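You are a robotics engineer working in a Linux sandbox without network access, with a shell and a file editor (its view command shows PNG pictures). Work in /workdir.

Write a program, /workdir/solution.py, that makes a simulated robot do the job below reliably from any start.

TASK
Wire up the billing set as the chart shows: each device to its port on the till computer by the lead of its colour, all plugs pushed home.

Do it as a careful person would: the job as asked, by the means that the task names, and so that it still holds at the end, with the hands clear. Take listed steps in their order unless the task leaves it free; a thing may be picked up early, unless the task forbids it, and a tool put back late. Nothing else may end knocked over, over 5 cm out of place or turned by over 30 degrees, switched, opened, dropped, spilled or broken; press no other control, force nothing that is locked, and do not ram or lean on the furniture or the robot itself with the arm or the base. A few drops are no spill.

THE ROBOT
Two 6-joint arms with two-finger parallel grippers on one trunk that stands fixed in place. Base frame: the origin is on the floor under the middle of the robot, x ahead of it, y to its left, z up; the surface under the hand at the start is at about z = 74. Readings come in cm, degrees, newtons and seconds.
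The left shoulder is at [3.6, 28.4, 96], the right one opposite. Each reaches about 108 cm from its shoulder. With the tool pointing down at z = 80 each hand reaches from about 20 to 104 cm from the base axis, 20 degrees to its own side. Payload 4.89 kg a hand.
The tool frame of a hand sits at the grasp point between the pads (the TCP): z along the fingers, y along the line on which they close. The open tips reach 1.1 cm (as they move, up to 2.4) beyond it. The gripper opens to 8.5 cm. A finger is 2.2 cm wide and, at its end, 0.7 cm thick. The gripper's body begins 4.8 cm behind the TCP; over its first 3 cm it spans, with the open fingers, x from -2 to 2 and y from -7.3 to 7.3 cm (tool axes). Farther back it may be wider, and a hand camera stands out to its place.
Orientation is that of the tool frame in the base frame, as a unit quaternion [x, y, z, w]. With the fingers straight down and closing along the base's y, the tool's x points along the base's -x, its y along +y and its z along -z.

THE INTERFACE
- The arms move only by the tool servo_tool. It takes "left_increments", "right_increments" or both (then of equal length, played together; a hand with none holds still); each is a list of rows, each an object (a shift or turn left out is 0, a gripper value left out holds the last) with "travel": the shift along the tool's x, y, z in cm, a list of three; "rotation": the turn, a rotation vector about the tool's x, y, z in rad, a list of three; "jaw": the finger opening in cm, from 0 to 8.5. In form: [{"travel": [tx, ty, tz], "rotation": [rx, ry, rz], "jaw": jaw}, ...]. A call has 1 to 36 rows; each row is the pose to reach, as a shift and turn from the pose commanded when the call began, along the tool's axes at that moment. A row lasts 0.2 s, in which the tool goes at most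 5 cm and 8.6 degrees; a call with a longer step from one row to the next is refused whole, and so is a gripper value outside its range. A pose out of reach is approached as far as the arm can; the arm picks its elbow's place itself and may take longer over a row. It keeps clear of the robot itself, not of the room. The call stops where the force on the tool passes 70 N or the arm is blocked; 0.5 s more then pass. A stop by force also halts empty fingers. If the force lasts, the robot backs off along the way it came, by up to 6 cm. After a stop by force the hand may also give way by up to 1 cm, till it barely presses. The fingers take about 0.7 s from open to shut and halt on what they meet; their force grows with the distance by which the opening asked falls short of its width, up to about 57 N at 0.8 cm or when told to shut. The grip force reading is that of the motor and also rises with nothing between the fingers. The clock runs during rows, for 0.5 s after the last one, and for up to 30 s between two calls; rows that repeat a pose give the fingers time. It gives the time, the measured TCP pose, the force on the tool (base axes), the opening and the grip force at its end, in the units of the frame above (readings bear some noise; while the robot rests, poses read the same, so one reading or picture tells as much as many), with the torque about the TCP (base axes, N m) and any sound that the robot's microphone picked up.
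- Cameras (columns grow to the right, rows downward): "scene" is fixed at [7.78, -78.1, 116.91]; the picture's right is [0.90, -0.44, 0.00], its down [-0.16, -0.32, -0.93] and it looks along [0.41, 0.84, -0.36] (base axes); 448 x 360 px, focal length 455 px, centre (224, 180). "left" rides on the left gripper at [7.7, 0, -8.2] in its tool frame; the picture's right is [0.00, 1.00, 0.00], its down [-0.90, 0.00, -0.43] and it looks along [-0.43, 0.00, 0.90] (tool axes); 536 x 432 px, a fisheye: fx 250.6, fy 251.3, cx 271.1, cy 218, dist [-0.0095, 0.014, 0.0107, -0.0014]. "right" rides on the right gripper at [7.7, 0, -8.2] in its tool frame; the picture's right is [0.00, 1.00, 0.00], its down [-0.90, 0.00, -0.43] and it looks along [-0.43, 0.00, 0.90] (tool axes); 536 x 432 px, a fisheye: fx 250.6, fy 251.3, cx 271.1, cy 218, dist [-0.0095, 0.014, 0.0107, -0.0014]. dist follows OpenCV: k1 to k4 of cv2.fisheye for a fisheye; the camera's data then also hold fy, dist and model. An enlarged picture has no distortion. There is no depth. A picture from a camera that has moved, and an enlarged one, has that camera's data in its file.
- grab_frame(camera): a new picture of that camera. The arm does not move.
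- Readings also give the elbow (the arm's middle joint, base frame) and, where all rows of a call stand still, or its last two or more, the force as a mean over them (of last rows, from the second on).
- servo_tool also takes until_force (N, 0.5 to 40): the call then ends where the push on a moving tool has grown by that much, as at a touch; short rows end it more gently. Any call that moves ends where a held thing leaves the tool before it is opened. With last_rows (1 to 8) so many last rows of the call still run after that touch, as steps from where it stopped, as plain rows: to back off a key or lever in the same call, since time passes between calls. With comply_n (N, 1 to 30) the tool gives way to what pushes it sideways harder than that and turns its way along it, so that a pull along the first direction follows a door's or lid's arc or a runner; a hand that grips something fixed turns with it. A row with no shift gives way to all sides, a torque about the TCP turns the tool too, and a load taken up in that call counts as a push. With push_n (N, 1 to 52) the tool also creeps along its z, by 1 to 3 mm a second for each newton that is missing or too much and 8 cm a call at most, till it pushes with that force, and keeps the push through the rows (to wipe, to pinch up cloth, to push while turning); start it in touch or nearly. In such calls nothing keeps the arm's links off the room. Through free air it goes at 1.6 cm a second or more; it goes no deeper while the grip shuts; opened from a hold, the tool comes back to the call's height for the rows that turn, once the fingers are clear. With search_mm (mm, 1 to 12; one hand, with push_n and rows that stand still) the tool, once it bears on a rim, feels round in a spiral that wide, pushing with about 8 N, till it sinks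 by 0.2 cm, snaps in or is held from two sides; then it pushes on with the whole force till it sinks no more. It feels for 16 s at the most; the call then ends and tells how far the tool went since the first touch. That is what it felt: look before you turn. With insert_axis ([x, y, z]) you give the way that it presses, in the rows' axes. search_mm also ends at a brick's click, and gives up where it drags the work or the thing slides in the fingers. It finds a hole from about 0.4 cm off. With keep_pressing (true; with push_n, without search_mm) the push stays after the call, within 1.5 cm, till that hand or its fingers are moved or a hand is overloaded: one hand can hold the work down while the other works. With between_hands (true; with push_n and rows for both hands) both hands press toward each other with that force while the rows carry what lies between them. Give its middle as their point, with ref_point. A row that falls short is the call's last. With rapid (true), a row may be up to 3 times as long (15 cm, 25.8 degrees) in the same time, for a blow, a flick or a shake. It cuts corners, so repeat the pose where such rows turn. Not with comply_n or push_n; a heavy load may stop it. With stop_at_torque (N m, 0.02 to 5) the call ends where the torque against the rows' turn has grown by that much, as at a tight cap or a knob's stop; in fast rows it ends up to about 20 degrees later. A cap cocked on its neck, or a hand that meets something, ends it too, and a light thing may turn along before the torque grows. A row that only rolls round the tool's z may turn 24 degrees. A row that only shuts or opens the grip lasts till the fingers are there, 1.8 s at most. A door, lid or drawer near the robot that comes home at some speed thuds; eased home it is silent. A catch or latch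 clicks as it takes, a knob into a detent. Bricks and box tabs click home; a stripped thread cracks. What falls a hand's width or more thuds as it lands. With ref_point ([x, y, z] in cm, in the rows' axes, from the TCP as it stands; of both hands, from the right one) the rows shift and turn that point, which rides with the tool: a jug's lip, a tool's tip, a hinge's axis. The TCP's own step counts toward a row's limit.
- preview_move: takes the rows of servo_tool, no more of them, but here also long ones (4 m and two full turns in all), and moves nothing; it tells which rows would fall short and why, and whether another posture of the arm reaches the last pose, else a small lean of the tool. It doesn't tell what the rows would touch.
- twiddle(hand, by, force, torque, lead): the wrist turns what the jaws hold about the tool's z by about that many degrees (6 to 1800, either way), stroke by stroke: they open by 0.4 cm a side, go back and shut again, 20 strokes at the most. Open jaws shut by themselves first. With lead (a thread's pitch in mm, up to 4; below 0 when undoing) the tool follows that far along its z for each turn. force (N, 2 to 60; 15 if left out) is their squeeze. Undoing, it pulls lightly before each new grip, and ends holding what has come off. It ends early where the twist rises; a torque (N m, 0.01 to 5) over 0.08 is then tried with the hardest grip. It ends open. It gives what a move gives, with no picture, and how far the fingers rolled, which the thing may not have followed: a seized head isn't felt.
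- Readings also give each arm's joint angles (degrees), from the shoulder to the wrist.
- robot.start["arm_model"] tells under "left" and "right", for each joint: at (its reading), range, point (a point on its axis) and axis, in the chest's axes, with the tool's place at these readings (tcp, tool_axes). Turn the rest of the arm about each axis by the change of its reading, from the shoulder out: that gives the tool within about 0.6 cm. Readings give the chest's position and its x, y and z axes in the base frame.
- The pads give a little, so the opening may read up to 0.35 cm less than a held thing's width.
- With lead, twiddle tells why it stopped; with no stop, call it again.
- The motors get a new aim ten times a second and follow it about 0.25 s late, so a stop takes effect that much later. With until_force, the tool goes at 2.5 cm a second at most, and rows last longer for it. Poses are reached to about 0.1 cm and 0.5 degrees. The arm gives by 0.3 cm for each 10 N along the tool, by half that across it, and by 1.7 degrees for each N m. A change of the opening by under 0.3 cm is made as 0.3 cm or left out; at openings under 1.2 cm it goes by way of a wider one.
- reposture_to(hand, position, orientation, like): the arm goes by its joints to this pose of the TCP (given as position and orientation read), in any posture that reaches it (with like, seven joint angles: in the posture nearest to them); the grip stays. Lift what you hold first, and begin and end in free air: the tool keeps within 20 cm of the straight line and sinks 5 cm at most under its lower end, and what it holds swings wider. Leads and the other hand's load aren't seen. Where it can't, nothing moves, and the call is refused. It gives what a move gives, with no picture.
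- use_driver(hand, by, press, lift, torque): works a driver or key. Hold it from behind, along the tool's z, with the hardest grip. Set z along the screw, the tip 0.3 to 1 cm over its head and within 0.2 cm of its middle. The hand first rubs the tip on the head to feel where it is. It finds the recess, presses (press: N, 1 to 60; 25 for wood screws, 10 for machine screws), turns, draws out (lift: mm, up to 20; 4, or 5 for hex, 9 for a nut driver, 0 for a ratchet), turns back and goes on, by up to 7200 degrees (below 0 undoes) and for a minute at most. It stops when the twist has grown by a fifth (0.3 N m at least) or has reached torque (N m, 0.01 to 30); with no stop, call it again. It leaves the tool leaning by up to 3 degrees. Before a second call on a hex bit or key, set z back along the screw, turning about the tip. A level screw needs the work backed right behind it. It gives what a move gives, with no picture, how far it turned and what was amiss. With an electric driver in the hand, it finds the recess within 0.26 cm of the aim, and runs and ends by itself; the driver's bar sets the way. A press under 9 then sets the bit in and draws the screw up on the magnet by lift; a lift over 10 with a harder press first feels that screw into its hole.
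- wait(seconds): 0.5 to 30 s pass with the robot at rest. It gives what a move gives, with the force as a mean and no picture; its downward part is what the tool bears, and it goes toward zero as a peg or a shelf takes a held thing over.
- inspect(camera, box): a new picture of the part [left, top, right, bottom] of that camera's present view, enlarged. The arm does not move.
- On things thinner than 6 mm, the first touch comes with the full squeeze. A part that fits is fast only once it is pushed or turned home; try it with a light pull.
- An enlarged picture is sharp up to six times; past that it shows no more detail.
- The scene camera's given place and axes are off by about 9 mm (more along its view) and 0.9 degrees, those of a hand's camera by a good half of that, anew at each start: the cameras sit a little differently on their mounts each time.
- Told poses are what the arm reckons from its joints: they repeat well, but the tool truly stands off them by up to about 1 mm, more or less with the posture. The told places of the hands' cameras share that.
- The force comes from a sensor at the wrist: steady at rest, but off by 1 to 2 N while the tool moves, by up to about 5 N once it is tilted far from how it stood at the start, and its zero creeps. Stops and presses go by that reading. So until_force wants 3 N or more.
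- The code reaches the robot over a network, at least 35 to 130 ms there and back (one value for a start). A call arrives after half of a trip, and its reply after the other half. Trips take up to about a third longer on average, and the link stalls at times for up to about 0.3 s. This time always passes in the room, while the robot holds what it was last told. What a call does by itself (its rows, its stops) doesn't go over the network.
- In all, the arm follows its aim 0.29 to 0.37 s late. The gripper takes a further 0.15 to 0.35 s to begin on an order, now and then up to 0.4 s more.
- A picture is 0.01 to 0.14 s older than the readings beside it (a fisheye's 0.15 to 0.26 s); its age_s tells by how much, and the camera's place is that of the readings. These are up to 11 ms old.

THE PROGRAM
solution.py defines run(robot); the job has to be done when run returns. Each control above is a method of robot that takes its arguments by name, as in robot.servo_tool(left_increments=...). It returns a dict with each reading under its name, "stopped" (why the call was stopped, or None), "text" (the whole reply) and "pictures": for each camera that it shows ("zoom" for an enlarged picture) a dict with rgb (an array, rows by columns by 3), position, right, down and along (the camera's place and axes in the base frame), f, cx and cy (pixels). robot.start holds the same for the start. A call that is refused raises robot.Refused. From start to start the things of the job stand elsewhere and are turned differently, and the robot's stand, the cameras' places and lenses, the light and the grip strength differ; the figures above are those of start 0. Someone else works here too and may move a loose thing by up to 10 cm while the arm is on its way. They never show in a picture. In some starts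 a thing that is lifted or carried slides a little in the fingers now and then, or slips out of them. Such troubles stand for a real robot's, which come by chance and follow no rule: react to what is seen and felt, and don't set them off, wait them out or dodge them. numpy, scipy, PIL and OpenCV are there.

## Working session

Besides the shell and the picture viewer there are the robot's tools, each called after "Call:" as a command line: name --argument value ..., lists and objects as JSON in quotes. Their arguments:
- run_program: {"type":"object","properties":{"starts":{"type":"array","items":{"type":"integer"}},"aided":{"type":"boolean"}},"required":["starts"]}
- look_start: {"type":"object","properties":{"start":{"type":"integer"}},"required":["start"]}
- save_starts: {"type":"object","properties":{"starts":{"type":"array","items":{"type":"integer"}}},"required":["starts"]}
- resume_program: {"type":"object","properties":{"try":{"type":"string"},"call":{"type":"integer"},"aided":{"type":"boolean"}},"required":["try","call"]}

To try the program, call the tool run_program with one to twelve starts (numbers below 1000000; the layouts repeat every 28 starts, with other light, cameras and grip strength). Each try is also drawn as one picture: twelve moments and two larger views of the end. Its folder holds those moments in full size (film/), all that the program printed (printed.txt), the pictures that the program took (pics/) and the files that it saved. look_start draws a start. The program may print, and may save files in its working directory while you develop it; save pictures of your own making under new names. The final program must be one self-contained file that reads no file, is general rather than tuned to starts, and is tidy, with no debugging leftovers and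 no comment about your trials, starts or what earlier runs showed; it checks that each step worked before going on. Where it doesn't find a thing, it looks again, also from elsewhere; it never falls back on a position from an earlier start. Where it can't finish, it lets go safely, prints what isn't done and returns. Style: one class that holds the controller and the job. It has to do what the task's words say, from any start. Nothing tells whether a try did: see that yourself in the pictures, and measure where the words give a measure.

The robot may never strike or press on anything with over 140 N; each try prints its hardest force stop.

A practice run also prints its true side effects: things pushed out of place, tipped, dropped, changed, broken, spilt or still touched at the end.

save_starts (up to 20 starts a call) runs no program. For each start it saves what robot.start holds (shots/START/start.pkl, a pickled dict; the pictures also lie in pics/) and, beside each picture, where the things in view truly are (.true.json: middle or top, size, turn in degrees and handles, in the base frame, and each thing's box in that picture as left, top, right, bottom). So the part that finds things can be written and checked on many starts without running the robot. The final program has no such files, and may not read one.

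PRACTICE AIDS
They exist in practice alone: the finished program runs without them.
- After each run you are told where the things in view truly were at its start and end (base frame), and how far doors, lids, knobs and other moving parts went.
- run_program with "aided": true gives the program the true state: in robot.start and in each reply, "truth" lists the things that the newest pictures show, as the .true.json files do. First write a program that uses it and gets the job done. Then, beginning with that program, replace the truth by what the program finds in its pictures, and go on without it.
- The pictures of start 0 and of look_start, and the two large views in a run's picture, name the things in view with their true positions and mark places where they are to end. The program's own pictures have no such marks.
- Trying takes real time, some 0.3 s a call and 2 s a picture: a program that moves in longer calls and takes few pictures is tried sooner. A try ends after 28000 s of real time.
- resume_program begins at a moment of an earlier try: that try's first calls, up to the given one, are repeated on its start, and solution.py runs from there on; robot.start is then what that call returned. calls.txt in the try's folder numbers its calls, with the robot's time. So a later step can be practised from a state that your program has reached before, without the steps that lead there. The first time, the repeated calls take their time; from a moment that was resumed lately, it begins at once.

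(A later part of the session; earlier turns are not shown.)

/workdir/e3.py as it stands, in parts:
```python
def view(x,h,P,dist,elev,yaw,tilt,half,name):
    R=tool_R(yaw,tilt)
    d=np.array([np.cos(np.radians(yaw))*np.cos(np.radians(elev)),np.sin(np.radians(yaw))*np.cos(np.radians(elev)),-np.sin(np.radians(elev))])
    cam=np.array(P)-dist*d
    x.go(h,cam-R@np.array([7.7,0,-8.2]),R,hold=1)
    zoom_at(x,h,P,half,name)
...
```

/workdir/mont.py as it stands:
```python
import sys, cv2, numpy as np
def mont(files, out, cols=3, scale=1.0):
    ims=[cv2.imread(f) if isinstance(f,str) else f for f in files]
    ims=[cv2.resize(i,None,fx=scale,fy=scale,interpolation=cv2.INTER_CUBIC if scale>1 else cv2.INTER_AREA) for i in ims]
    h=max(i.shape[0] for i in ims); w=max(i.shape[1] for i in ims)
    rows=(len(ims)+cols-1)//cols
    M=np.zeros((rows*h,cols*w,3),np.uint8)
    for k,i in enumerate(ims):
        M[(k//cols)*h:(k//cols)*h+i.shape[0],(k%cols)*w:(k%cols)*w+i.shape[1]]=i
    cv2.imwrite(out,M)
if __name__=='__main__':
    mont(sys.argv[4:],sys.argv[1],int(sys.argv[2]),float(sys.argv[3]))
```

View /workdir/view/a.png

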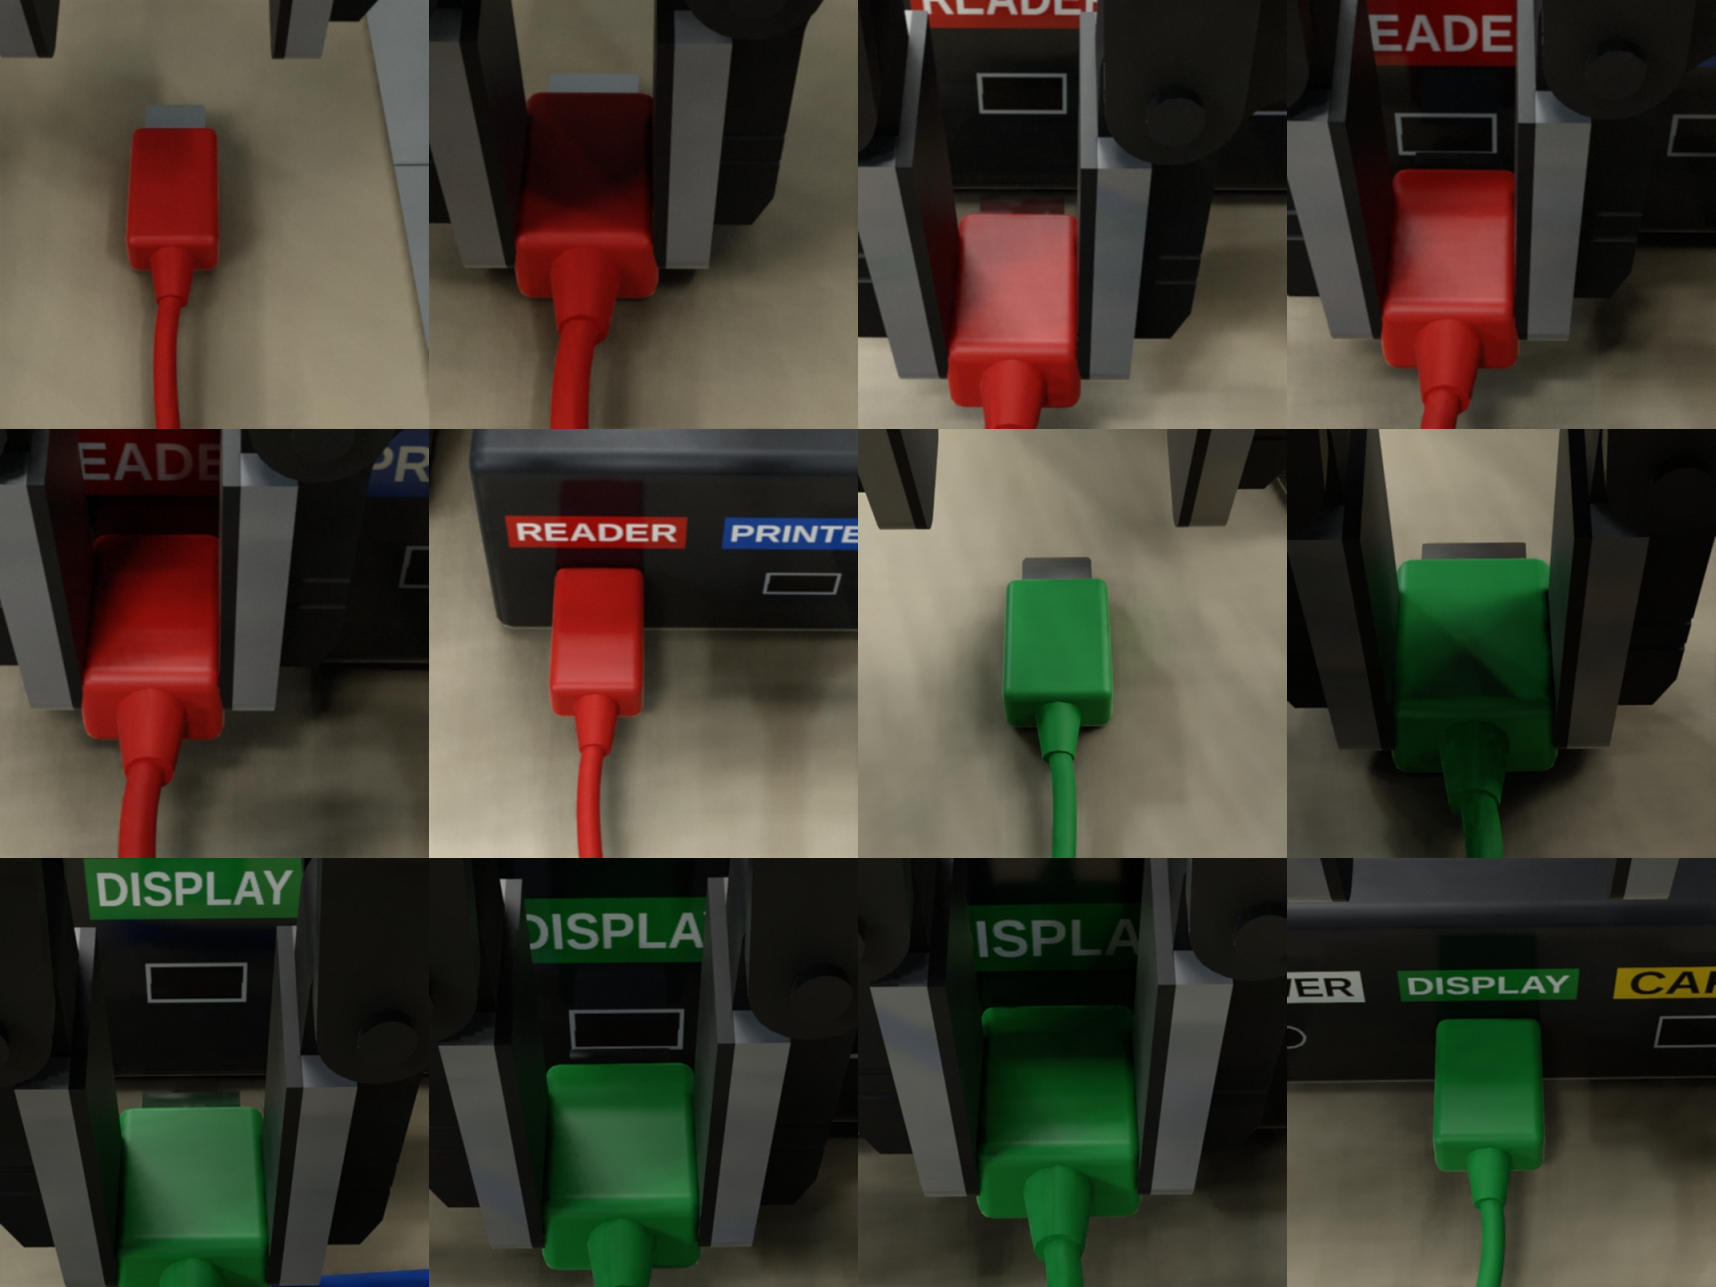

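```bash
mkdir -p /workdir/src && cd /workdir && cat > src/a_head.py <<'E'
"""Wire up the billing set: each device to its port on the till, by the lead of its colour.

Lengths are in cm and angles in degrees, in the base frame unless a name says otherwise.
A "place" is (x, y, yaw) on the table. A plug's yaw points along its tip, a socket's into it.
"""
import itertools

import cv2
import numpy as np
from scipy.optimize import least_squares
from scipy.spatial.transform import Rotation

HANDS = ("left", "right")
SIDE = {"left": 1, "right": -1}
OTHER = {"left": "right", "right": "left"}
UP = np.array([0.0, 0.0, 1.0])

# The billing set. Every socket sits under a label in the colour of its lead.
TABLE_Z, SOCKET_Z, LABEL_Z = 74.0, 76.2, 77.7
LABEL_SIZE = (3.35, 0.97)
PORTS = {"red": 8.0, "blue": 4.0, "white": 0.0, "green": -4.0, "yellow": -8.0}
COLOURS = tuple(PORTS)
DEVICE = {"red": "reader", "blue": "printer", "white": "power supply", "green": "display",
          "yellow": "card terminal"}
DEVICE_HAND = {"red": "left", "blue": "left", "white": "right", "green": "right", "yellow": "right"}
LABEL_CHROMA = {"red": (0.55, -0.05), "blue": (-0.2, 0.35), "white": (0.0, 0.0),
                "green": (-0.4, -0.35), "yellow": (0.15, -1.1)}
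RIM = {"red": (1.4, 0.63), "blue": (1.4, 0.63), "white": (0.72, 0.72), "green": (1.6, 0.63),
       "yellow": (1.37, 0.965)}
# Housings as blocks of (setback from the face, depth, width, height).
BLOCKS = {"till": [(0, 12.6, 20.8, 5.4)], "blue": [(0, 12.5, 10.5, 10.7)],
          "red": [(0, 9.5, 7, 5.4), (2.5, 6, 7, 13.5)],
          "green": [(0, 9.5, 7, 5.4), (2.5, 5, 12, 18)],
          "yellow": [(0, 11.5, 6.8, 5.9)], "white": [(0, 12, 5.2, 4.8)]}

# Plugs as (width, thickness, length of the metal tip).
PLUG = {"red": (1.7, 1.1, 0.9), "blue": (1.7, 1.1, 0.9), "white": (1.3, 1.3, 0.9),
        "green": (2.0, 1.2, 0.9), "yellow": (1.6, 1.4, 1.3)}
BODY = 2.8

# The gripper.
CAMERA_IN_TOOL = np.array([7.7, 0.0, -8.2])
FINGERTIP = 2.43


def heading(yaw):
    """The level unit vector that points at this yaw."""
    return np.array([np.cos(np.radians(yaw)), np.sin(np.radians(yaw)), 0.0])


def wrap(angle):
    return (angle + 180) % 360 - 180


def level_axes(yaw):
    """Columns ahead, left and up of something that stands level at this yaw."""
    return np.stack([heading(yaw), heading(yaw + 90), UP], axis=1)


def tool_axes(yaw, tilt):
    """Fingers down and leaning towards yaw by tilt, with the camera behind them."""
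    lean = Rotation.from_euler("y", -tilt, degrees=True).as_matrix()
    return level_axes(yaw) @ lean @ np.diag([-1.0, 1.0, -1.0])


def located(place, z, local):
    """Points given as (ahead, left, up) of a place at height z."""
    return np.array([place[0], place[1], z]) + np.asarray(local, float) @ level_axes(place[2]).T


def beside(place, offset):
    """The place that lies this far to the left of another."""
    return np.array([*located(place, 0, [0, offset, 0])[:2], place[2]])


def viewpoint(target, distance, yaw, tilt, off_axis=27):
    """The tool's pose that shows a point from this distance, clear of the fingers."""
    axes = tool_axes(yaw, tilt)
    eye = target - distance * tool_axes(yaw, tilt + off_axis)[:, 2]
    return eye - axes @ CAMERA_IN_TOOL, axes


def remounted(view, mount):
    """The view with its camera shifted by mount[:3] and turned by mount[3:], in tool axes."""
    tool = view["tool"][1]
    turn = Rotation.from_rotvec(tool @ mount[3:]).as_matrix()
    return {**view, "eye": view["told"][0] + tool @ mount[:3], "axes": view["told"][1] @ turn.T}


def project(view, points):
    local = (points - view["eye"]) @ view["axes"].T
    return view["centre"] + view["f"] * local[..., :2] / np.maximum(local[..., 2:], 1e-3)


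def sample(image, pixels):
    """The image's values at a grid of pixel positions; NaN outside of it."""
    grid = pixels.reshape(-1, pixels.shape[-2], 2).astype(np.float32)
    values = cv2.remap(image, grid, None, cv2.INTER_LINEAR, borderValue=(np.nan,) * 4)
    return values.reshape(pixels.shape[:-1] + image.shape[2:])


def tint(rgb, colour):
    """How strongly each pixel shows this colour."""
    red, green, blue = np.moveaxis(rgb, -1, 0)
    if colour == "white":
        return rgb.min(axis=-1)
    return {"red": red - (green + blue) / 2, "blue": blue - (red + green) / 2,
            "green": green - (red + blue) / 2, "yellow": (red + green) / 2 - blue}[colour]


def chroma(rgb):
    """Colour without brightness: the logarithms of red and blue over green."""
    level = np.log(rgb + 8)
    return level[..., [0, 2]] - level[..., [1]]


def label_maps(view, place, reach):
    """Try a label at each point of a grid round a place.

    Gives the points, how much brighter a label there is than its surround, and its chroma.
    """
    step = 0.1
    ahead, left = np.meshgrid(np.arange(-reach[0], reach[0], 0.2),
                              np.arange(-reach[1], reach[1], step), indexing="ij")
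    points = located(place, LABEL_Z, np.stack([ahead, left, 0 * left], axis=-1))

    def band(*heights):
        return np.mean([sample(view["rgb"], project(view, points + UP * z)) for z in heights], 0)

    def patch(image, width, offset=0.0):
        count = int(width / step) | 1
        mean = cv2.filter2D(image, -1, np.full((1, count), 1 / count))
        return np.roll(mean, round(offset / step), axis=1)

    upper, lower = band(0.15, 0.33), band(-0.15, -0.33)
    middle = (upper + lower) / 2
    inside = np.array([patch(middle, 1, offset) for offset in (-1.1, 0, 1.1)]
                      + [patch(upper, 3), patch(lower, 3)])
    around = np.array([patch(band(0.8), 3), patch(band(-0.8, -0.95), 3),
                       patch(middle, 0.3, 2), patch(middle, 0.3, -2)])
    contrast = np.log((inside.max(-1).min(0) + 15) / (around.max(-1).max(0) + 15))
    contrast[:, :22] = contrast[:, -22:] = np.nan
    return points, contrast, chroma(inside.mean(0))


def find_labels(view, place, reach, row, shades):
    """The best place and score of a row {colour: offset} of labels near a place."""
    best = (-np.inf, place)
    for turn in (0, -8, 8, -18, 18):
        yaw = place[2] + turn
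        points, contrast, shade = label_maps(view, (*place[:2], yaw), np.add(reach, (0, 2.2)))
        total = 0
        for colour, offset in row.items():
            miss = np.linalg.norm(shade - shades[colour], axis=-1)
            score = contrast * np.exp(-(miss / (0.3 + 0.4 * np.hypot(*shades[colour]))) ** 2)
            total = total + np.roll(np.fmax(score, 0), -round(offset / 0.1), axis=1)
        index = np.unravel_index(total.argmax(), total.shape)
        if total[index] > best[0]:
            best = (total[index], np.array([*points[index][:2], yaw]))
    return best


def find_edges(view, image, segments, span):
    """Look for the outline of a bright thing across the given segments (n, 2, 3).

    The segments run anticlockwise as the camera sees them. Gives for each a pixel on the
    outermost strong edge, the outward normal there, and the edge's steepness.
    """
    ends = project(view, segments)
    along = ends[:, 1] - ends[:, 0]
    normal = along[:, ::-1] * (-1, 1) / np.linalg.norm(along, axis=1, keepdims=True)
    line = ends[:, :1] + np.linspace(0, 1, 16)[:, None] * along[:, None]
    offsets = np.linspace(span, -span, 61)
    profile = sample(image, line[:, :, None] + offsets[:, None] * normal[:, None, None]).mean(1)
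    slope = np.nan_to_num(np.gradient(profile, axis=1)) / (span / 30)
    found = np.zeros(len(slope))
    for k, rise in enumerate(slope):
        first = peak = np.argmax(rise >= 0.6 * rise.max())
        while peak + 1 < len(rise) and rise[peak + 1] >= 0.6 * rise.max():
            peak += 1
        found[k] = np.average(offsets[first:peak + 1],
                              weights=np.maximum(rise[first:peak + 1] - 0.6 * rise.max(), 1e-6))
    return ends.mean(1) + found[:, None] * normal, normal, slope.max(1)


def edge_misses(view, segments, edges):
    """How far, in pixels, each segment lies from the edge that was found for it."""
    return ((project(view, segments.mean(1)) - edges[0]) * edges[1]).sum(1)


def label_outline(place):
    """Eight segments on a label's edge."""
    w, h = np.divide(LABEL_SIZE, 2)
    stops = np.linspace(0.2 - w, w - 0.2, 4)
    half = [((0, a, h), (0, b, h)) for a, b in zip(stops, stops[1:])]
    half = np.array(half + [((0, w, h - 0.15), (0, w, 0.15 - h))])
    return located(place, LABEL_Z, np.concatenate([half, -half]))


def label_edges(view, place, colour, slack):
    """The edges of a label that is expected within slack of a place."""
    span = slack * view["f"] / np.linalg.norm(located(place, LABEL_Z, [0, 0, 0]) - view["eye"])
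    return find_edges(view, tint(view["rgb"], colour), label_outline(place), span)


def fit_labels(view, place, row):
    """Refine the place of a row of labels by their edges; gives it and the misfit in cm."""
    scale = np.linalg.norm(located(place, LABEL_Z, [0, 0, 0]) - view["eye"]) / view["f"]
    for slack in (0.35, 0.22):
        edges = {colour: label_edges(view, beside(place, offset), colour, slack)
                 for colour, offset in row.items()}

        def misses(trial):
            return np.concatenate([edge_misses(view, label_outline(beside(trial, row[colour])), found)
                                   for colour, found in edges.items()]) * scale

        fit = least_squares(misses, place, loss="soft_l1", f_scale=0.03)
        place = fit.x
    return place, np.median(abs(fit.fun))
E
cat > t1.py <<'E'
import sys,glob,pickle,time
exec(open('src/a_head.py').read())
def toview(r,pose=None):
    c=r['pictures']['zoom']; told=(np.array(c['position']),np.array([c['right'],c['down'],c['along']]))
    v=dict(rgb=c['rgb'].astype(np.float32),told=told,tool=r['pose'],f=c['f'],centre=np.array([c['cx'],c['cy']]))
    return remounted(v,np.zeros(6))
np.set_printoptions(precision=2,suppress=True,linewidth=200)
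if __name__=='__main__':
    OFF={1:(0,0),2:(5,5),3:(0,-5),4:(5,5),5:(0,-10),6:(0,0),7:(0,0),8:(5,-5),9:(0,0),10:(0,10),11:(10,10),13:(10,5)}
    for s,(dx,dy) in OFF.items():
        for f in sorted(glob.glob(f'runs/009_start{s}/*first.pkl')):
            r=pickle.load(open(f,'rb')); v=toview(r); t=time.time()
            sc,pl=find_labels(v,(56,0,0),(11,26),PORTS,LABEL_CHROMA)
            o=f"{s} {r['hand'][0]} {sc:.2f} {pl-[51.4+dx,.15+dy,0]} {time.time()-t:.1f}s"
            for c in COLOURS:
                if DEVICE_HAND[c]!=r['hand']: continue
                y=pl[1]+SIDE[r['hand']]*24
                sc,p=find_labels(v,(pl[0]+1,y,0),(7,12),{c:0},LABEL_CHROMA); p2,e=fit_labels(v,p,{c:0})
                o+=f' | {c[0]} {sc:.2f} {np.round(p2-[pl[0],pl[1],0],1)} {e:.2f}'
            print(o)
E
python3 t1.py
```

```text
1 l 5.61 [-0.2   0.05  0.  ] 0.3s | r 0.64 [ 2.9 15.4  0.6] 0.03 | b 0.31 [-0.5 26.6 -2.6] 0.05
1 r 4.91 [-0.2   0.55  0.  ] 0.3s | w 1.17 [  0.1 -32.2  -1.4] 0.01 | g 0.60 [  2.8 -15.4  -1. ] 0.04 | y 1.05 [  0.7 -24.1  -1.6] 0.03
2 l 5.39 [ 0.6  -0.25  0.  ] 0.3s | r 0.68 [ 2.9 15.6  3.8] 0.05 | b 1.06 [-0.1 26.5  3.1] 0.06
2 r 3.25 [0.2  0.55 0.  ] 0.3s | w 1.17 [  0.5 -32.5  -3.2] 0.04 | g 0.49 [  3.  -15.4   5.3] 0.08 | y 0.75 [  1.  -24.2  -2.4] 0.06
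3 l 3.55 [ 0.2  -0.85  0.  ] 0.3s | r 0.83 [ 3.  15.6 -1.2] 0.02 | b 0.58 [-2.5 26.7  0.8] 0.06
3 r 5.52 [1.2  0.15 0.  ] 0.3s | w 1.19 [  0.7 -33.    1.1] 0.01 | g 0.75 [  3.2 -15.4  -0.9] 0.02 | y 1.08 [  1.2 -24.   -0.6] 0.02
4 l 4.62 [-0.6  -0.05  0.  ] 0.3s | r 0.85 [ 2.8 15.3 -1.9] 0.01 | b 0.94 [-0.8 26.   0.7] 0.01
4 r 4.66 [-0.2  -0.25  0.  ] 0.3s | w 1.13 [ -1.1 -31.    2. ] 0.01 | g 0.58 [  3.  -14.9   0.6] 0.03 | y 0.98 [  1.2 -23.2   0.1] 0.02
5 l 2.22 [-1.4  -0.25  0.  ] 0.3s | r 0.78 [ 3.  15.6 -0.7] 0.00 | b 1.18 [-1.8 26.3  4. ] 0.01
5 r 4.24 [ 0.2  -0.75  0.  ] 0.3s | w 0.23 [  5.2 -26.3   5.3] 0.02 | g 0.79 [  2.7 -14.8  -3.1] 0.03 | y 0.93 [  0.7 -23.1  -0.4] 0.03
6 l 5.15 [-0.6  -0.55  0.  ] 0.3s | r 0.60 [ 2.9 15.7  2.1] 0.04 | b 0.60 [-3.2 25.9  1.7] 0.03
6 r 4.52 [ 0.2  -0.75  0.  ] 0.3s | w 1.01 [ -0.3 -31.7   1.8] 0.04 | g 0.66 [  2.9 -14.8  -1.4] 0.04 | y 0.98 [  0.9 -23.2  -0.2] 0.03
7 l 5.18 [-0.2   0.25  0.  ] 0.3s | r 0.87 [ 2.  16.   3.9] 0.03 | b 1.02 [-1.  27.4  0.4] 0.02
7 r 4.19 [0.4  0.35 0.  ] 0.3s | w 1.11 [  0.  -32.4  -1.2] 0.01 | g 0.64 [  2.9 -15.5  -1.3] 0.02 | y 0.98 [  0.7 -24.2  -2.2] 0.02
8 l 4.73 [-0.   -0.55  0.  ] 0.3s | r 0.63 [ 2.8 15.9 -0.5] 0.05 | b 1.03 [-0.4 27.   4.6] 0.05
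8 r 4.58 [-0.   -0.55  0.  ] 0.3s | w 1.12 [ -0.7 -31.7   0.1] 0.02 | g 0.76 [  3.  -15.1  -0.3] 0.02 | y 0.84 [  1.1 -23.6  -0.3] 0.03
9 l 3.24 [-0.4  -1.15  0.  ] 0.3s | r 0.75 [ 3.2 15.8  0. ] 0.04 | b 0.39 [ 0.2 27.   4.3] 0.06
9 r 3.45 [ 1.   -0.25  0.  ] 0.3s | w 0.76 [  0.3 -31.1   1. ] 0.03 | g 0.57 [  2.9 -14.9  -0.2] 0.01 | y 0.91 [  0.8 -23.2   1.9] 0.03
10 l 5.05 [-0.2  -0.25  0.  ] 0.3s | r 0.67 [ 3.1 15.8  3.6] 0.07 | b 0.18 [  4.5  14.1 -13.2] 0.04
10 r 3.18 [-0.   -0.35  0.  ] 0.3s | w 1.24 [  0.4 -31.4   0.3] 0.02 | g 0.59 [  2.9 -15.   -0.4] 0.01 | y 0.95 [  0.9 -23.4   0.4] 0.01
11 l 5.01 [ 0.2  -0.05  0.  ] 0.3s | r 0.70 [ 1.  15.8  2. ] 0.05 | b 1.02 [-2.6 26.6 -2.6] 0.05
11 r 4.10 [-0.    0.15  0.  ] 0.3s | w 1.17 [ -1.8 -31.5  -0.5] 0.01 | g 0.47 [  2.7 -15.    1.4] 0.04 | y 0.75 [ -4.  -23.6  -0.7] 0.02
13 l 4.45 [ 0.2  -0.15  0.  ] 0.3s | r 0.62 [ 2.5 15.2  0.4] 0.03 | b 1.05 [-1.3 25.8  5.5] 0.16
13 r 4.83 [ 0.4  -0.75  0.  ] 0.3s | w 1.27 [  0.2 -31.3  -1.8] 0.02 | g 0.54 [  0.1 -31.3 -12.8] 0.07 | y 0.98 [ -0.7 -23.9   2.5] 0.03
```

```bash
cd /workdir; python3 - <<'E'
import pickle,glob,cv2
from mont import mont
ims=[]
for s,k in ((10,0),(13,0),(13,1),(9,0),(1,0),(6,0)):
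    f=sorted(glob.glob(f'runs/009_start{s}/*first.pkl'))[k]
    ims.append(pickle.load(open(f,'rb'))['pictures']['zoom']['rgb'][::-1,::-1,::-1][70:330].copy())
mont(ims,'view/a.png',2,1.5)
import json,numpy as np
for s in range(28):
    o={}
    for c in('scene','left','right'):
        for t in json.load(open(f'shots/{s}/pics/000_{c}.true.json'))['things']:
            if 'plug' not in t['name'] and 'lead' not in t['name']: o[t['name']]=(t['centre'][:2],t.get('yaw'))
    print(s,o)
E
```

```text
0 {'bar code reader': ([59.2, 15.8], -90.0)}
1 {'price display': ([59.2, -14.9], -90.0)}
2 {'price display': ([64.2, -9.9], -90.0)}
3 {'receipt printer': ([55.1, 21.5], -93.0)}
4 {'slotted upright': ([58.5, 45.8], -90.0)}
5 {'bar code reader': ([59.1, 5.8], -90.0)}
6 {'power supply': ([57.3, -31.8], -87.0)}
7 {'price display': ([59.2, -14.9], -90.0)}
8 {'bar code reader': ([64.2, 10.8], -90.0)}
9 {'price display': ([59.2, -14.9], -90.0)}
10 {'price display': ([59.2, -4.9], -90.0)}
11 {'receipt printer': ([65.1, 37.0], -93.0)}
12 {'price display': ([59.2, -14.9], -90.0)}
13 {'card terminal': ([66.7, -18.7], -88.0)}
14 {'price display': ([59.2, -14.9], -90.0)}
15 {'receipt printer': ([66.6, 21.2], -91.0)}
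16 {'price display': ([59.2, -14.9], -90.0)}
17 {'slotted upright': ([58.5, 50.8], -90.0)}
18 {'bar code reader': ([64.2, 10.8], -90.0)}
19 {'bar code reader': ([56.8, 6.3], -93.0)}
20 {'price display': ([59.2, -14.9], -90.0)}
21 {'price display': ([69.2, -9.9], -90.0)}
22 {'slotted upright': ([63.5, 35.8], -90.0)}
23 {'bar code reader': ([59.1, 15.8], -90.0)}
24 {'price display': ([64.2, -4.9], -90.0)}
25 {'bar code reader': ([59.1, 15.8], -90.0)}
26 {'price display': ([64.2, -14.9], -90.0)}
27 {'slotted upright': ([58.5, 45.8], -90.0)}
```

View /workdir/view/a.png

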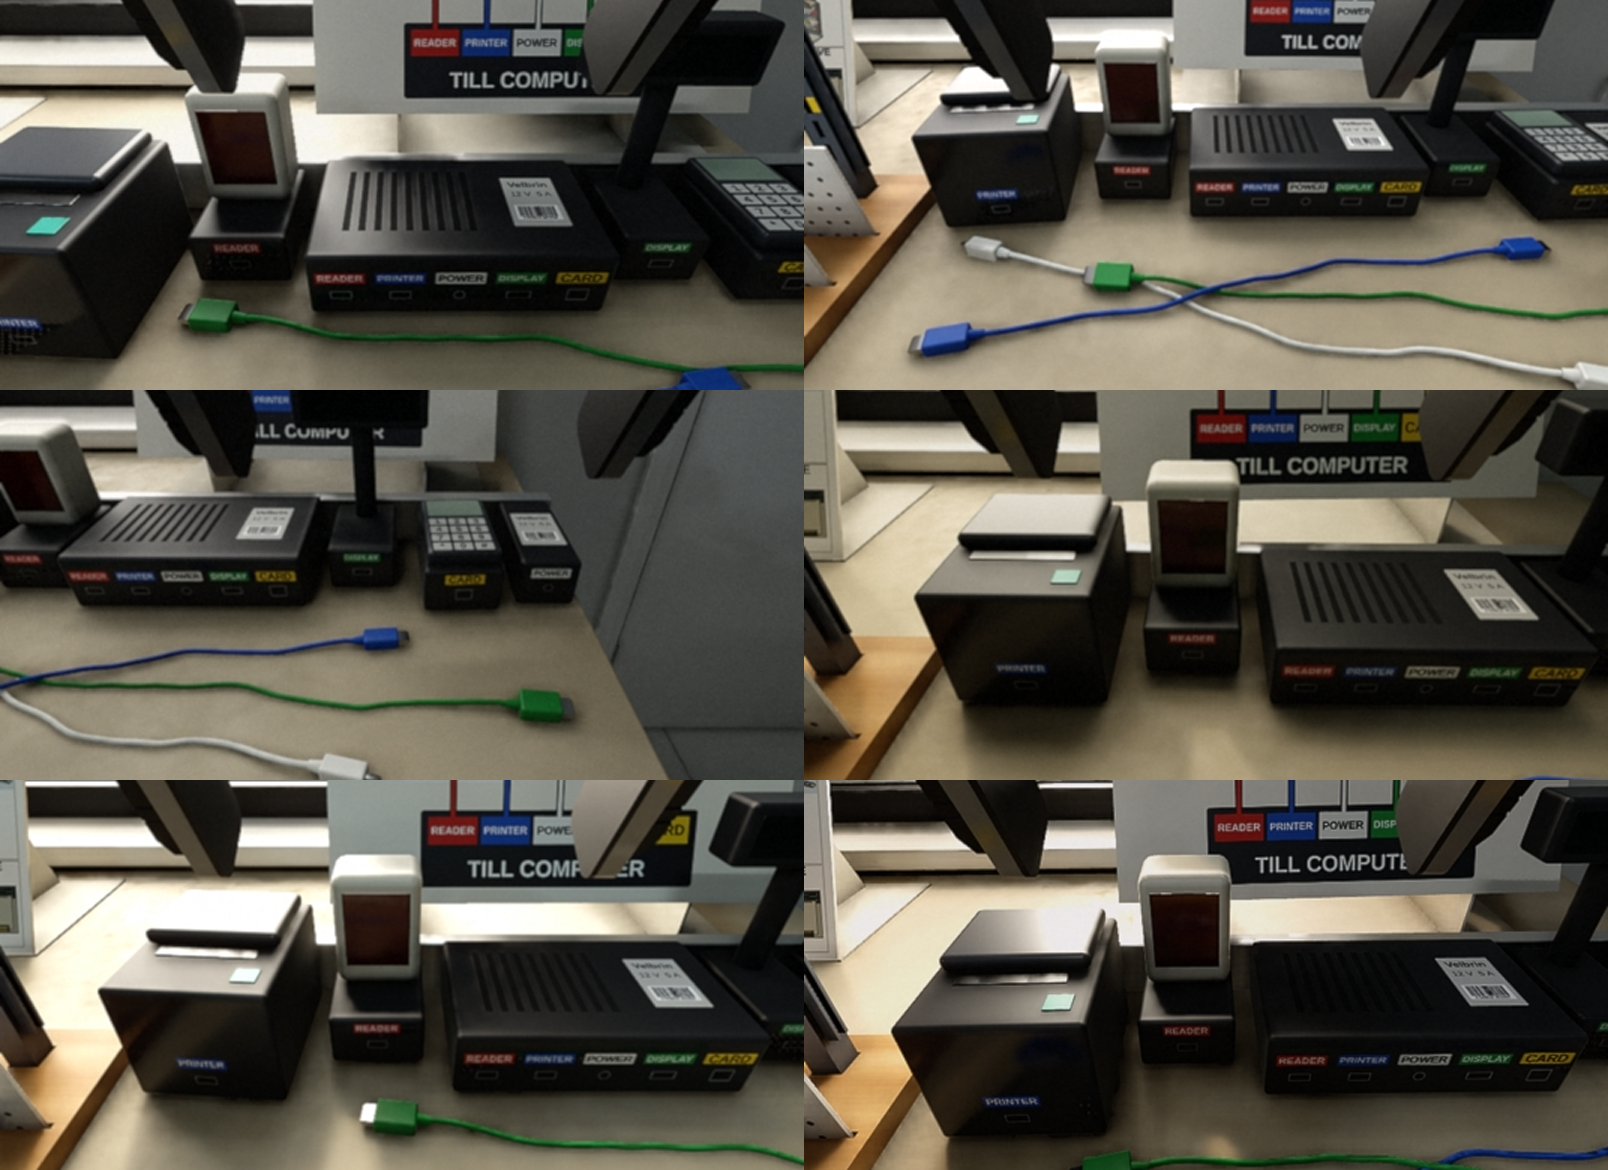

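```bash
cd /workdir; df -h . | tail -1; python3 - <<'E'
s=open('src/a_head.py').read()
s=s.replace("""            score = contrast * np.exp(-(miss / (0.3 + 0.4 * np.hypot(*shades[colour]))) ** 2)
""","""            score = np.tanh(2 * contrast) * np.exp(-(miss / (0.2 + 0.4 * np.hypot(*shades[colour]))) ** 2)
""")
s+='''

def label_shade(view, place):
    """The mean chroma of the label at a place."""
    left, up = np.meshgrid(np.linspace(-1.5, 1.5, 31), (-0.33, -0.15, 0.15, 0.33))
    points = located(place, LABEL_Z, np.stack([0 * left, left, up], axis=-1))
    return chroma(sample(view["rgb"], project(view, points)).mean((0, 1)))


def fit_mount(views, places):
    """Fit a camera's mount and the till's place to views of the till's labels.

    Each view may also be a little off by itself. Gives the mount, the place and the misfit in cm.
    """
    sightings = [{colour: label_edges(view, fit_labels(view, beside(place, offset), {colour: 0})[0],
                                      colour, 0.22) for colour, offset in PORTS.items()}
                 for view, place in zip(views, places)]

    def misses(trial):
        errors, own = [], trial[9:].reshape(-1, 6)
        for view, edges, extra in zip(views, sightings, own):
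            view = remounted(view, trial[:6] + extra)
            scale = np.linalg.norm(located(trial[6:9], LABEL_Z, [0, 0, 0]) - view["eye"]) / view["f"]
            errors += [edge_misses(view, label_outline(beside(trial[6:9], PORTS[colour])), found) * scale
                       for colour, found in edges.items()]
        return np.concatenate(errors + [trial[:6] * np.repeat((0.03, 1.5), 3),
                                        (own * np.repeat((0.4, 12), 3)).ravel()])

    start = np.r_[np.zeros(6), np.mean(places, axis=0), np.zeros(6 * len(views))]
    fit = least_squares(misses, start, loss="soft_l1", f_scale=0.03, x_scale="jac")
    return fit.x[:6], fit.x[6:9], np.median(abs(fit.fun)) + abs(fit.x[9:]).max() / 10
'''
open('src/a_head.py','w').write(s)
E
cat > src/c_core.py <<'E'


class Wiring:
    """Drives the two hands and their cameras, and does the job with them."""

    def __init__(self, robot):
        self.robot = robot
        self.reading = robot.start
        self.aim = {hand: self.pose(hand) for hand in HANDS}
        self.lens = {hand: (robot.start["pictures"][hand], self.pose(hand)) for hand in HANDS}
        self.mount = {hand: np.zeros(6) for hand in HANDS}
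        self.shades = {hand: dict(LABEL_CHROMA) for hand in HANDS}
        self.till = None
        self.devices = {}

    # ----- moving -----

    def pose(self, hand):
        return (np.array(self.reading[f"{hand}_position"], float),
                Rotation.from_quat(self.reading[f"{hand}_orientation"]).as_matrix())

    def force(self, hand):
        return np.array(self.reading[f"{hand}_contact_force"], float)

    def offset(self, hand, pose):
        """The shift and turn from the commanded pose to another, in tool axes."""
        position, axes = self.aim[hand]
        return (pose[0] - position) @ axes, Rotation.from_matrix(axes.T @ pose[1]).as_rotvec()

    def move(self, goals, jaws=None, step=4.0, hold=1, touching=False, **options):
        """Take the hands straight to their poses, together; tells whether they got there."""
        offsets = {hand: self.offset(hand, pose) for hand, pose in goals.items()}
        count = max(max(np.linalg.norm(shift) / step, np.degrees(np.linalg.norm(turn)) / 7.5)
                    for shift, turn in offsets.values())
        count = int(np.clip(np.ceil(count), 1, 36 - hold))
        parts = [k / count for k in range(1, count + 1)] + [1] * hold
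        for hand, (shift, turn) in offsets.items():
            jaw = {"jaw": jaws[hand]} if jaws and hand in jaws else {}
            options[f"{hand}_increments"] = [
                {"travel": (shift * part).tolist(), "rotation": (turn * part).tolist(), **jaw}
                for part in parts]
        self.reading = self.robot.servo_tool(**options)
        arrived = not self.reading["stopped"]
        for hand, goal in goals.items():
            self.aim[hand] = goal
            shift, turn = self.offset(hand, self.pose(hand))
            astray = np.linalg.norm(shift) > 0.4 or np.linalg.norm(turn) > 0.04
            if self.reading["stopped"] or (astray and not touching):
                self.aim[hand], arrived = self.pose(hand), False
            elif not touching:
                self.aim[hand] = (goal[0] + goal[1] @ shift / 3,
                                  goal[1] @ Rotation.from_rotvec(turn / 3).as_matrix())
        return arrived

    def reaches(self, hand, *poses):
        """Whether the hand could go through these poses from where it is."""
        rows = [{"travel": shift.tolist(), "rotation": turn.tolist()}
                for shift, turn in (self.offset(hand, pose) for pose in poses)]
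        reply = self.robot.preview_move(**{f"{hand}_increments": rows})
        return "every row is in reach" in reply["text"]

    @staticmethod
    def parked(hand):
        return np.array([38.0, SIDE[hand] * 36.0, 102.0]), tool_axes(0, 0)

    # ----- looking -----

    def look(self, hand, target, half):
        """An enlarged picture round a point, from a box that is 2 * half pixels wide."""
        lens, (then_position, then_axes) = self.lens[hand]
        position, axes = self.pose(hand)
        seen = then_position + then_axes @ ((target - position) @ axes) - lens["position"]
        right, down, along = np.array([lens["right"], lens["down"], lens["along"]]) @ seen
        across = max(np.hypot(right, down), 1e-6)
        pixel = np.array([right, down]) / across * np.arctan2(across, along) * lens["f"]
        size = np.array(lens["rgb"].shape[1::-1])
        pixel = np.clip(pixel + (lens["cx"], lens["cy"]), half, size - half).astype(int)
        box = [*(pixel - half).tolist(), *(pixel + half).tolist()]
        zoom = self.robot.inspect(camera=hand, box=box)["pictures"]["zoom"]
        view = {"rgb": zoom["rgb"].astype(np.float32), "f": zoom["f"], "tool": (position, axes),
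                "centre": np.array([zoom["cx"], zoom["cy"]]),
                "told": (np.array(zoom["position"]),
                         np.array([zoom["right"], zoom["down"], zoom["along"]]))}
        return remounted(view, self.mount[hand])

    def find_till(self):
        """Find the row of port labels, from one place after another."""
        for x, y in ((40, 0), (36, 16), (36, -16), (50, 0), (32, 0)):
            self.move({hand: (np.array([x, y + SIDE[hand] * 14, 99.0]), tool_axes(0, 28))
                       for hand in HANDS}, hold=2)
            views = [self.look(hand, np.array([x + 17, y + SIDE[hand] * 9, LABEL_Z]), 150)
                     for hand in HANDS]
            score, place = max((find_labels(view, (x + 17, y, 0), (12, 26), PORTS, LABEL_CHROMA)
                                for view in views), key=lambda found: found[0])
            if score > 2:
                self.till = place
                return
        raise RuntimeError("the till was not found")

    def calibrate(self, hand):
        """Work out how this hand's camera sits on its mount, from four views of the till."""
        side = SIDE[hand]
        for distance in (23, 25, 21):
            self.mount[hand] = np.zeros(6)
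            views, places = [], []
            for yaw, tilt in ((0, 10), (side * 28, 22), (0, 37), (-side * 40, 22)):
                target = located(self.till, LABEL_Z, [0, 0, 0])
                self.move({hand: viewpoint(target, distance, yaw, tilt),
                           OTHER[hand]: self.parked(OTHER[hand])}, {hand: 5.0}, hold=2)
                view = self.look(hand, target, 125)
                score, place = find_labels(view, self.till, (4, 14), PORTS, LABEL_CHROMA)
                if score > 2:
                    views.append(view)
                    places.append(place)
            if len(views) >= 3:
                mount, place, misfit = fit_mount(views, places)
                self.note("mount", hand, mount, place, misfit)
                if misfit < 0.08:
                    self.mount[hand], self.till = mount, place
                    views = [remounted(view, mount) for view in views]
                    self.shades[hand] = {
                        colour: np.nanmedian([label_shade(view, beside(place, offset)) for view in views], 0)
                        for colour, offset in PORTS.items()}
                    return
            self.find_till()
        raise RuntimeError(f"the {hand} camera could not be calibrated")

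    def find_devices(self, hand):
        """Find the labels of the devices on this hand's side of the till."""
        side = SIDE[hand]
        wanted = [colour for colour in COLOURS if DEVICE_HAND[colour] == hand]
        for offset, tilt in ((22, 22), (28, 14), (16, 14), (34, 28)):
            target = located(self.till, LABEL_Z, [0, side * offset, 0])
            self.move({hand: viewpoint(target, 27, 0, tilt)}, hold=2)
            view = self.look(hand, target, 130)
            for colour in list(wanted):
                score, place = find_labels(view, beside(self.till, side * 26), (9, 15), {colour: 0},
                                           self.shades[hand])
                place, misfit = fit_labels(view, place, {colour: 0})
                self.note("device", colour, score, place, misfit)
                if score > 0.4 and misfit < 0.12:
                    self.devices[colour] = place
                    wanted.remove(colour)
            if not wanted:
                return

    def note(self, *words):
        pass
E
cat > src/z_dev.py <<'E'


import pickle, sys, time, traceback
np.set_printoptions(precision=2, suppress=True, linewidth=220)


class Tap:
    def __init__(s, robot):
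        s.r, s.start, s.n, s.truth = robot, robot.start, 0, None
    def __getattr__(s, name):
        def call(**kw):
            s.n += 1
            r = getattr(s.r, name)(**kw)
            if r.get('truth'): s.truth = r['truth']
            return r
        return call


def fmt(w):
    if isinstance(w, (float, np.floating)): return f'{w:.2f}'
    if isinstance(w, (list, tuple)): return '(' + ' '.join(map(fmt, w)) + ')'
    if isinstance(w, dict): return '{' + ' '.join(f'{k}:{fmt(v)}' for k, v in w.items()) + '}'
    return str(w)


class Dev(Wiring):
    def __init__(s, robot):
        s.log = open('log.txt', 'w'); s.views = []
        super().__init__(Tap(robot))
    def note(s, *words):
        s.log.write(f"[{s.robot.n} {s.reading['clock']:.0f}s] " + ' '.join(map(fmt, words)) + '\n'); s.log.flush()
    def look(s, hand, target, half):
        v = super().look(hand, target, half)
        m = {k: x for k, x in v.items() if k != 'rgb'}
        m.update(n=s.robot.n, tag=sys._getframe(1).f_code.co_name, hand=hand, target=target, mount=s.mount[hand], truth=s.robot.truth,
                 till=s.till, devices=dict(s.devices), shades=s.shades[hand], colour=sys._getframe(1).f_locals.get('colour'))
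        s.views.append(m); pickle.dump(s.views, open('views.pkl', 'wb'))
        return v
    def move(s, goals, *a, **k):
        ok = super().move(goals, *a, **k)
        if not ok: s.note('SHORT', sys._getframe(1).f_code.co_name, s.reading['stopped'], {h: (g[0], s.pose(h)[0], s.force(h)) for h, g in goals.items()})
        if 'heard' in s.reading: s.note('HEARD', sys._getframe(1).f_code.co_name, s.reading['heard'])
        return ok
E
cat > e8.py <<'E'

def survey(w):
    w.move({h:(located(w.till,95,[-7.5,SIDE[h]*17-3,0]),tool_axes(0,0)) for h in HANDS},{h:8.5 for h in HANDS},hold=2)
    for h in HANDS: w.look(h,located(w.till,74,[-12,SIDE[h]*17-3,0]),150)
def run(robot):
    w=Dev(robot)
    w.find_till()
    for h in HANDS:
        w.calibrate(h); w.find_devices(h)
    survey(w)
E
cat > mk.sh <<'E'
#!/bin/bash
cat src/[a-z]_*.py $1 > solution.py; python3 -c "import solution"
E
./mk.sh e8.py
```

```text
/dev/vda        252G  1.7G   80G   2% /
```

Call:
run_program --starts '[9]' --aided true

```text
start 9: the program ran to its end; ended at 35 s after 26 calls; force stops 0; side effects: none; picture: runs/011_start9/film.png
truly, at the start (base frame, cm): blue lead middle [44.0, 1.6, 74.3]; blue plug middle [40.4, 23.4, 74.5], turned 8.0 degrees; blue plug middle [47.6, -20.1, 74.5], turned -171.0 degrees; red lead middle [27.7, -6.2, 74.3]; red plug middle [25.6, 15.8, 74.5], turned 6.0 degrees; red plug middle [29.9, -28.2, 74.5], turned -174.0 degrees; green lead middle [43.3, -7.5, 74.3]; green plug middle [43.1, 14.5, 74.6], turned -3.0 degrees; green plug middle [44.6, -29.6, 74.6], turned -178.0 degrees; yellow lead middle [32.3, 4.9, 74.3]; yellow plug middle [33.5, 27.1, 74.7], turned -3.0 degrees; yellow plug middle [31.0, -17.4, 74.7], turned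 177.0 degrees; white lead middle [37.2, -1.8, 74.3]; white plug middle [35.8, 20.3, 74.6], turned 4.0 degrees; white plug middle [38.5, -23.9, 74.6], turned -176.0 degrees; price display middle [59.2, -14.9, 83.0], turned -90.0 degrees
truly, at the end (base frame, cm): blue lead middle [44.0, 1.6, 74.3]; blue plug middle [40.4, 23.4, 74.5], turned 8.0 degrees; blue plug middle [47.6, -20.1, 74.5], turned -171.0 degrees; red lead middle [27.7, -6.2, 74.3]; red plug middle [25.6, 15.8, 74.5], turned 6.0 degrees; red plug middle [29.9, -28.2, 74.5], turned -174.0 degrees; green lead middle [43.3, -7.5, 74.3]; green plug middle [43.1, 14.5, 74.6], turned -3.0 degrees; green plug middle [44.6, -29.6, 74.6], turned -178.0 degrees; yellow lead middle [32.3, 4.9, 74.3]; yellow plug middle [33.5, 27.1, 74.7], turned -3.0 degrees; yellow plug middle [31.0, -17.4, 74.7], turned 177.0 degrees; white lead middle [37.2, -1.8, 74.3]; white plug middle [35.8, 20.3, 74.6], turned 4.0 degrees; white plug middle [38.5, -23.9, 74.6], turned -176.0 degrees; price display middle [59.2, -14.9, 83.0], turned -90.0 degrees
```

```bash
cd /workdir; cat runs/011_start9/log.txt; cat > dv.py <<'E'
import glob,pickle,re,sys,time,json
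exec(''.join(open(f).read() for f in sorted(glob.glob('/workdir/src/[ab]_*.py'))))
from mont import mont
np.set_printoptions(precision=2,suppress=True,linewidth=220)
def load(run,tag=None):
    out=[]
    for m in pickle.load(open(run+'/views.pkl','rb')):
        if tag and m['tag'] not in tag.split(): continue
        m['rgb']=cv2.imread(f"{run}/pics/{m['n']:03d}_zoom.png")[...,::-1].astype(np.float32); m['run']=run
        out.append(m)
    return out
def runs(*pats):
    return sorted(sum((glob.glob(f'/workdir/runs/{p}') for p in pats),[]),key=lambda r:(r.split('/')[-1][:3],int(r.split('start')[-1])))
def bgr(v): return np.ascontiguousarray(np.clip(v['rgb'],0,255).astype(np.uint8)[...,::-1])
def up(im): return np.ascontiguousarray(im[::-1,::-1])
def segs(im,v,S,col=(0,255,255)):
    for a,b in project(v,S): cv2.line(im,tuple((a*16).astype(int)),tuple((b*16).astype(int)),col,1,cv2.LINE_AA,4)
    return im
E
python3 - <<'E'
from dv import *
V=load('runs/011_start9'); print([(v['n'],v['tag']) for v in V])
mont([up(bgr(v)) for v in V],'view/a.png',5,.6)
E
```

```text
[11 13s] mount left [-0.26  0.75  0.65 -0.   -0.   -0.01] [51.43  0.19  0.02] 0.01
[13 17s] device red 0.95 [54.44 15.78 -0.4 ] 0.01
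[13 17s] device blue 0.90 [51.43 26.78  0.72] 0.02
[21 28s] mount right [ 0.33  0.06 -1.    0.01  0.02 -0.  ] [51.59  0.07 -0.09] 0.01
[23 32s] device white 0.97 [ 51.95 -31.53   1.12] 0.02
[23 32s] device green 0.81 [ 54.4  -15.09  -1.1 ] 0.02
[23 32s] device yellow 0.95 [ 52.45 -23.53   0.11] 0.00[ WARN:0@0.245] global loadsave.cpp:275 findDecoder imread_('runs/011_start9/pics/005_zoom.png'): can't open/read file: check file path/integrity
Traceback (most recent call last):
  File "<stdin>", line 2, in <module>
  File "/workdir/dv.py", line 9, in load
    m['rgb']=cv2.imread(f"{run}/pics/{m['n']:03d}_zoom.png")[...,::-1].astype(np.float32); m['run']=run
             ~~~~~~~~~~~~~~~~~~~~~~~~~~~~~~~~~~~~~~~~~~~~~~~^^^^^^^^^^
TypeError: 'NoneType' object is not subscriptable
```

View /workdir/view/a.png

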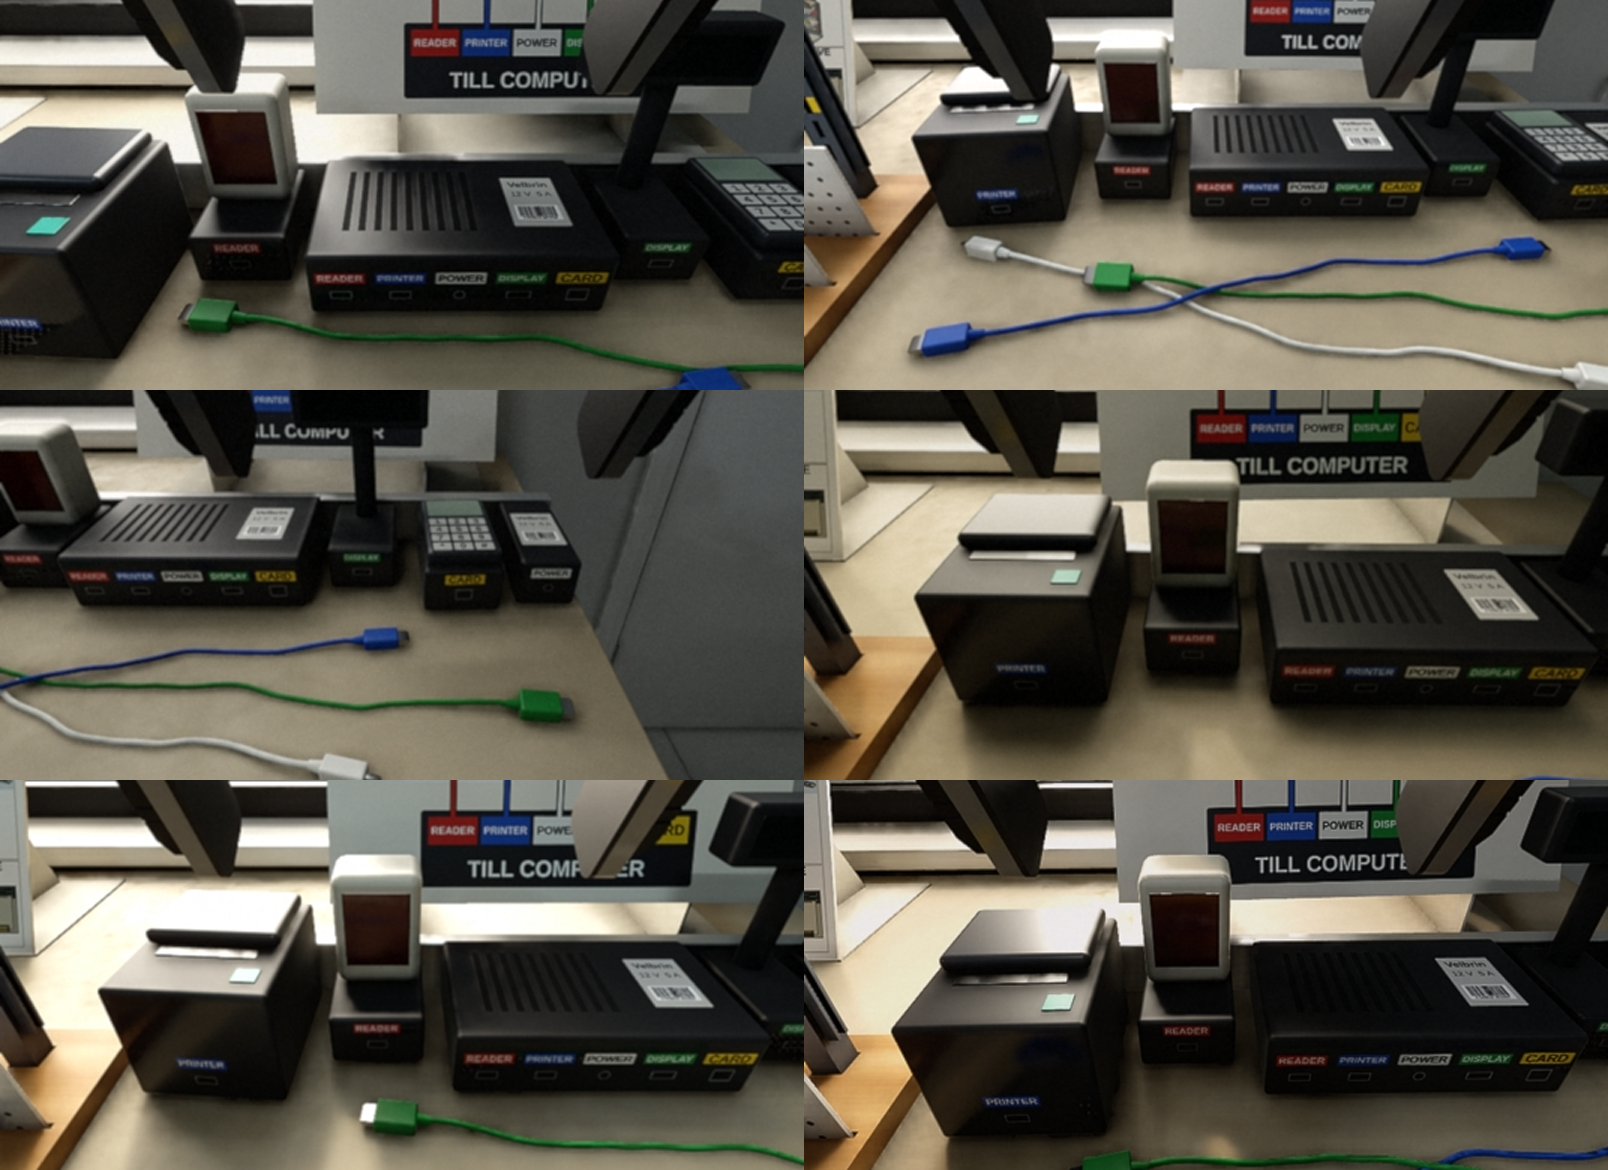

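```bash
cd /workdir; ls runs/011_start9/pics | grep png | tr '\n' ' '; head -8 runs/011_start9/calls.txt | cut -c1-150
```

```text
000_left.png 000_right.png 000_scene.png 002_zoom.png 003_zoom.png 006_zoom.png 008_zoom.png 010_zoom.png 013_zoom.png 015_zoom.png 018_zoom.png 020_zoom.png 023_zoom.png 025_zoom.png 028_zoom.png 030_zoom.png 031_zoom.png 1 2.8 s servo_tool
2 2.9 s inspect
3 3.0 s inspect
4 6.0 s servo_tool
5 6.1 s inspect
6 8.4 s servo_tool
7 8.5 s inspect
8 10.8 s servo_tool
```

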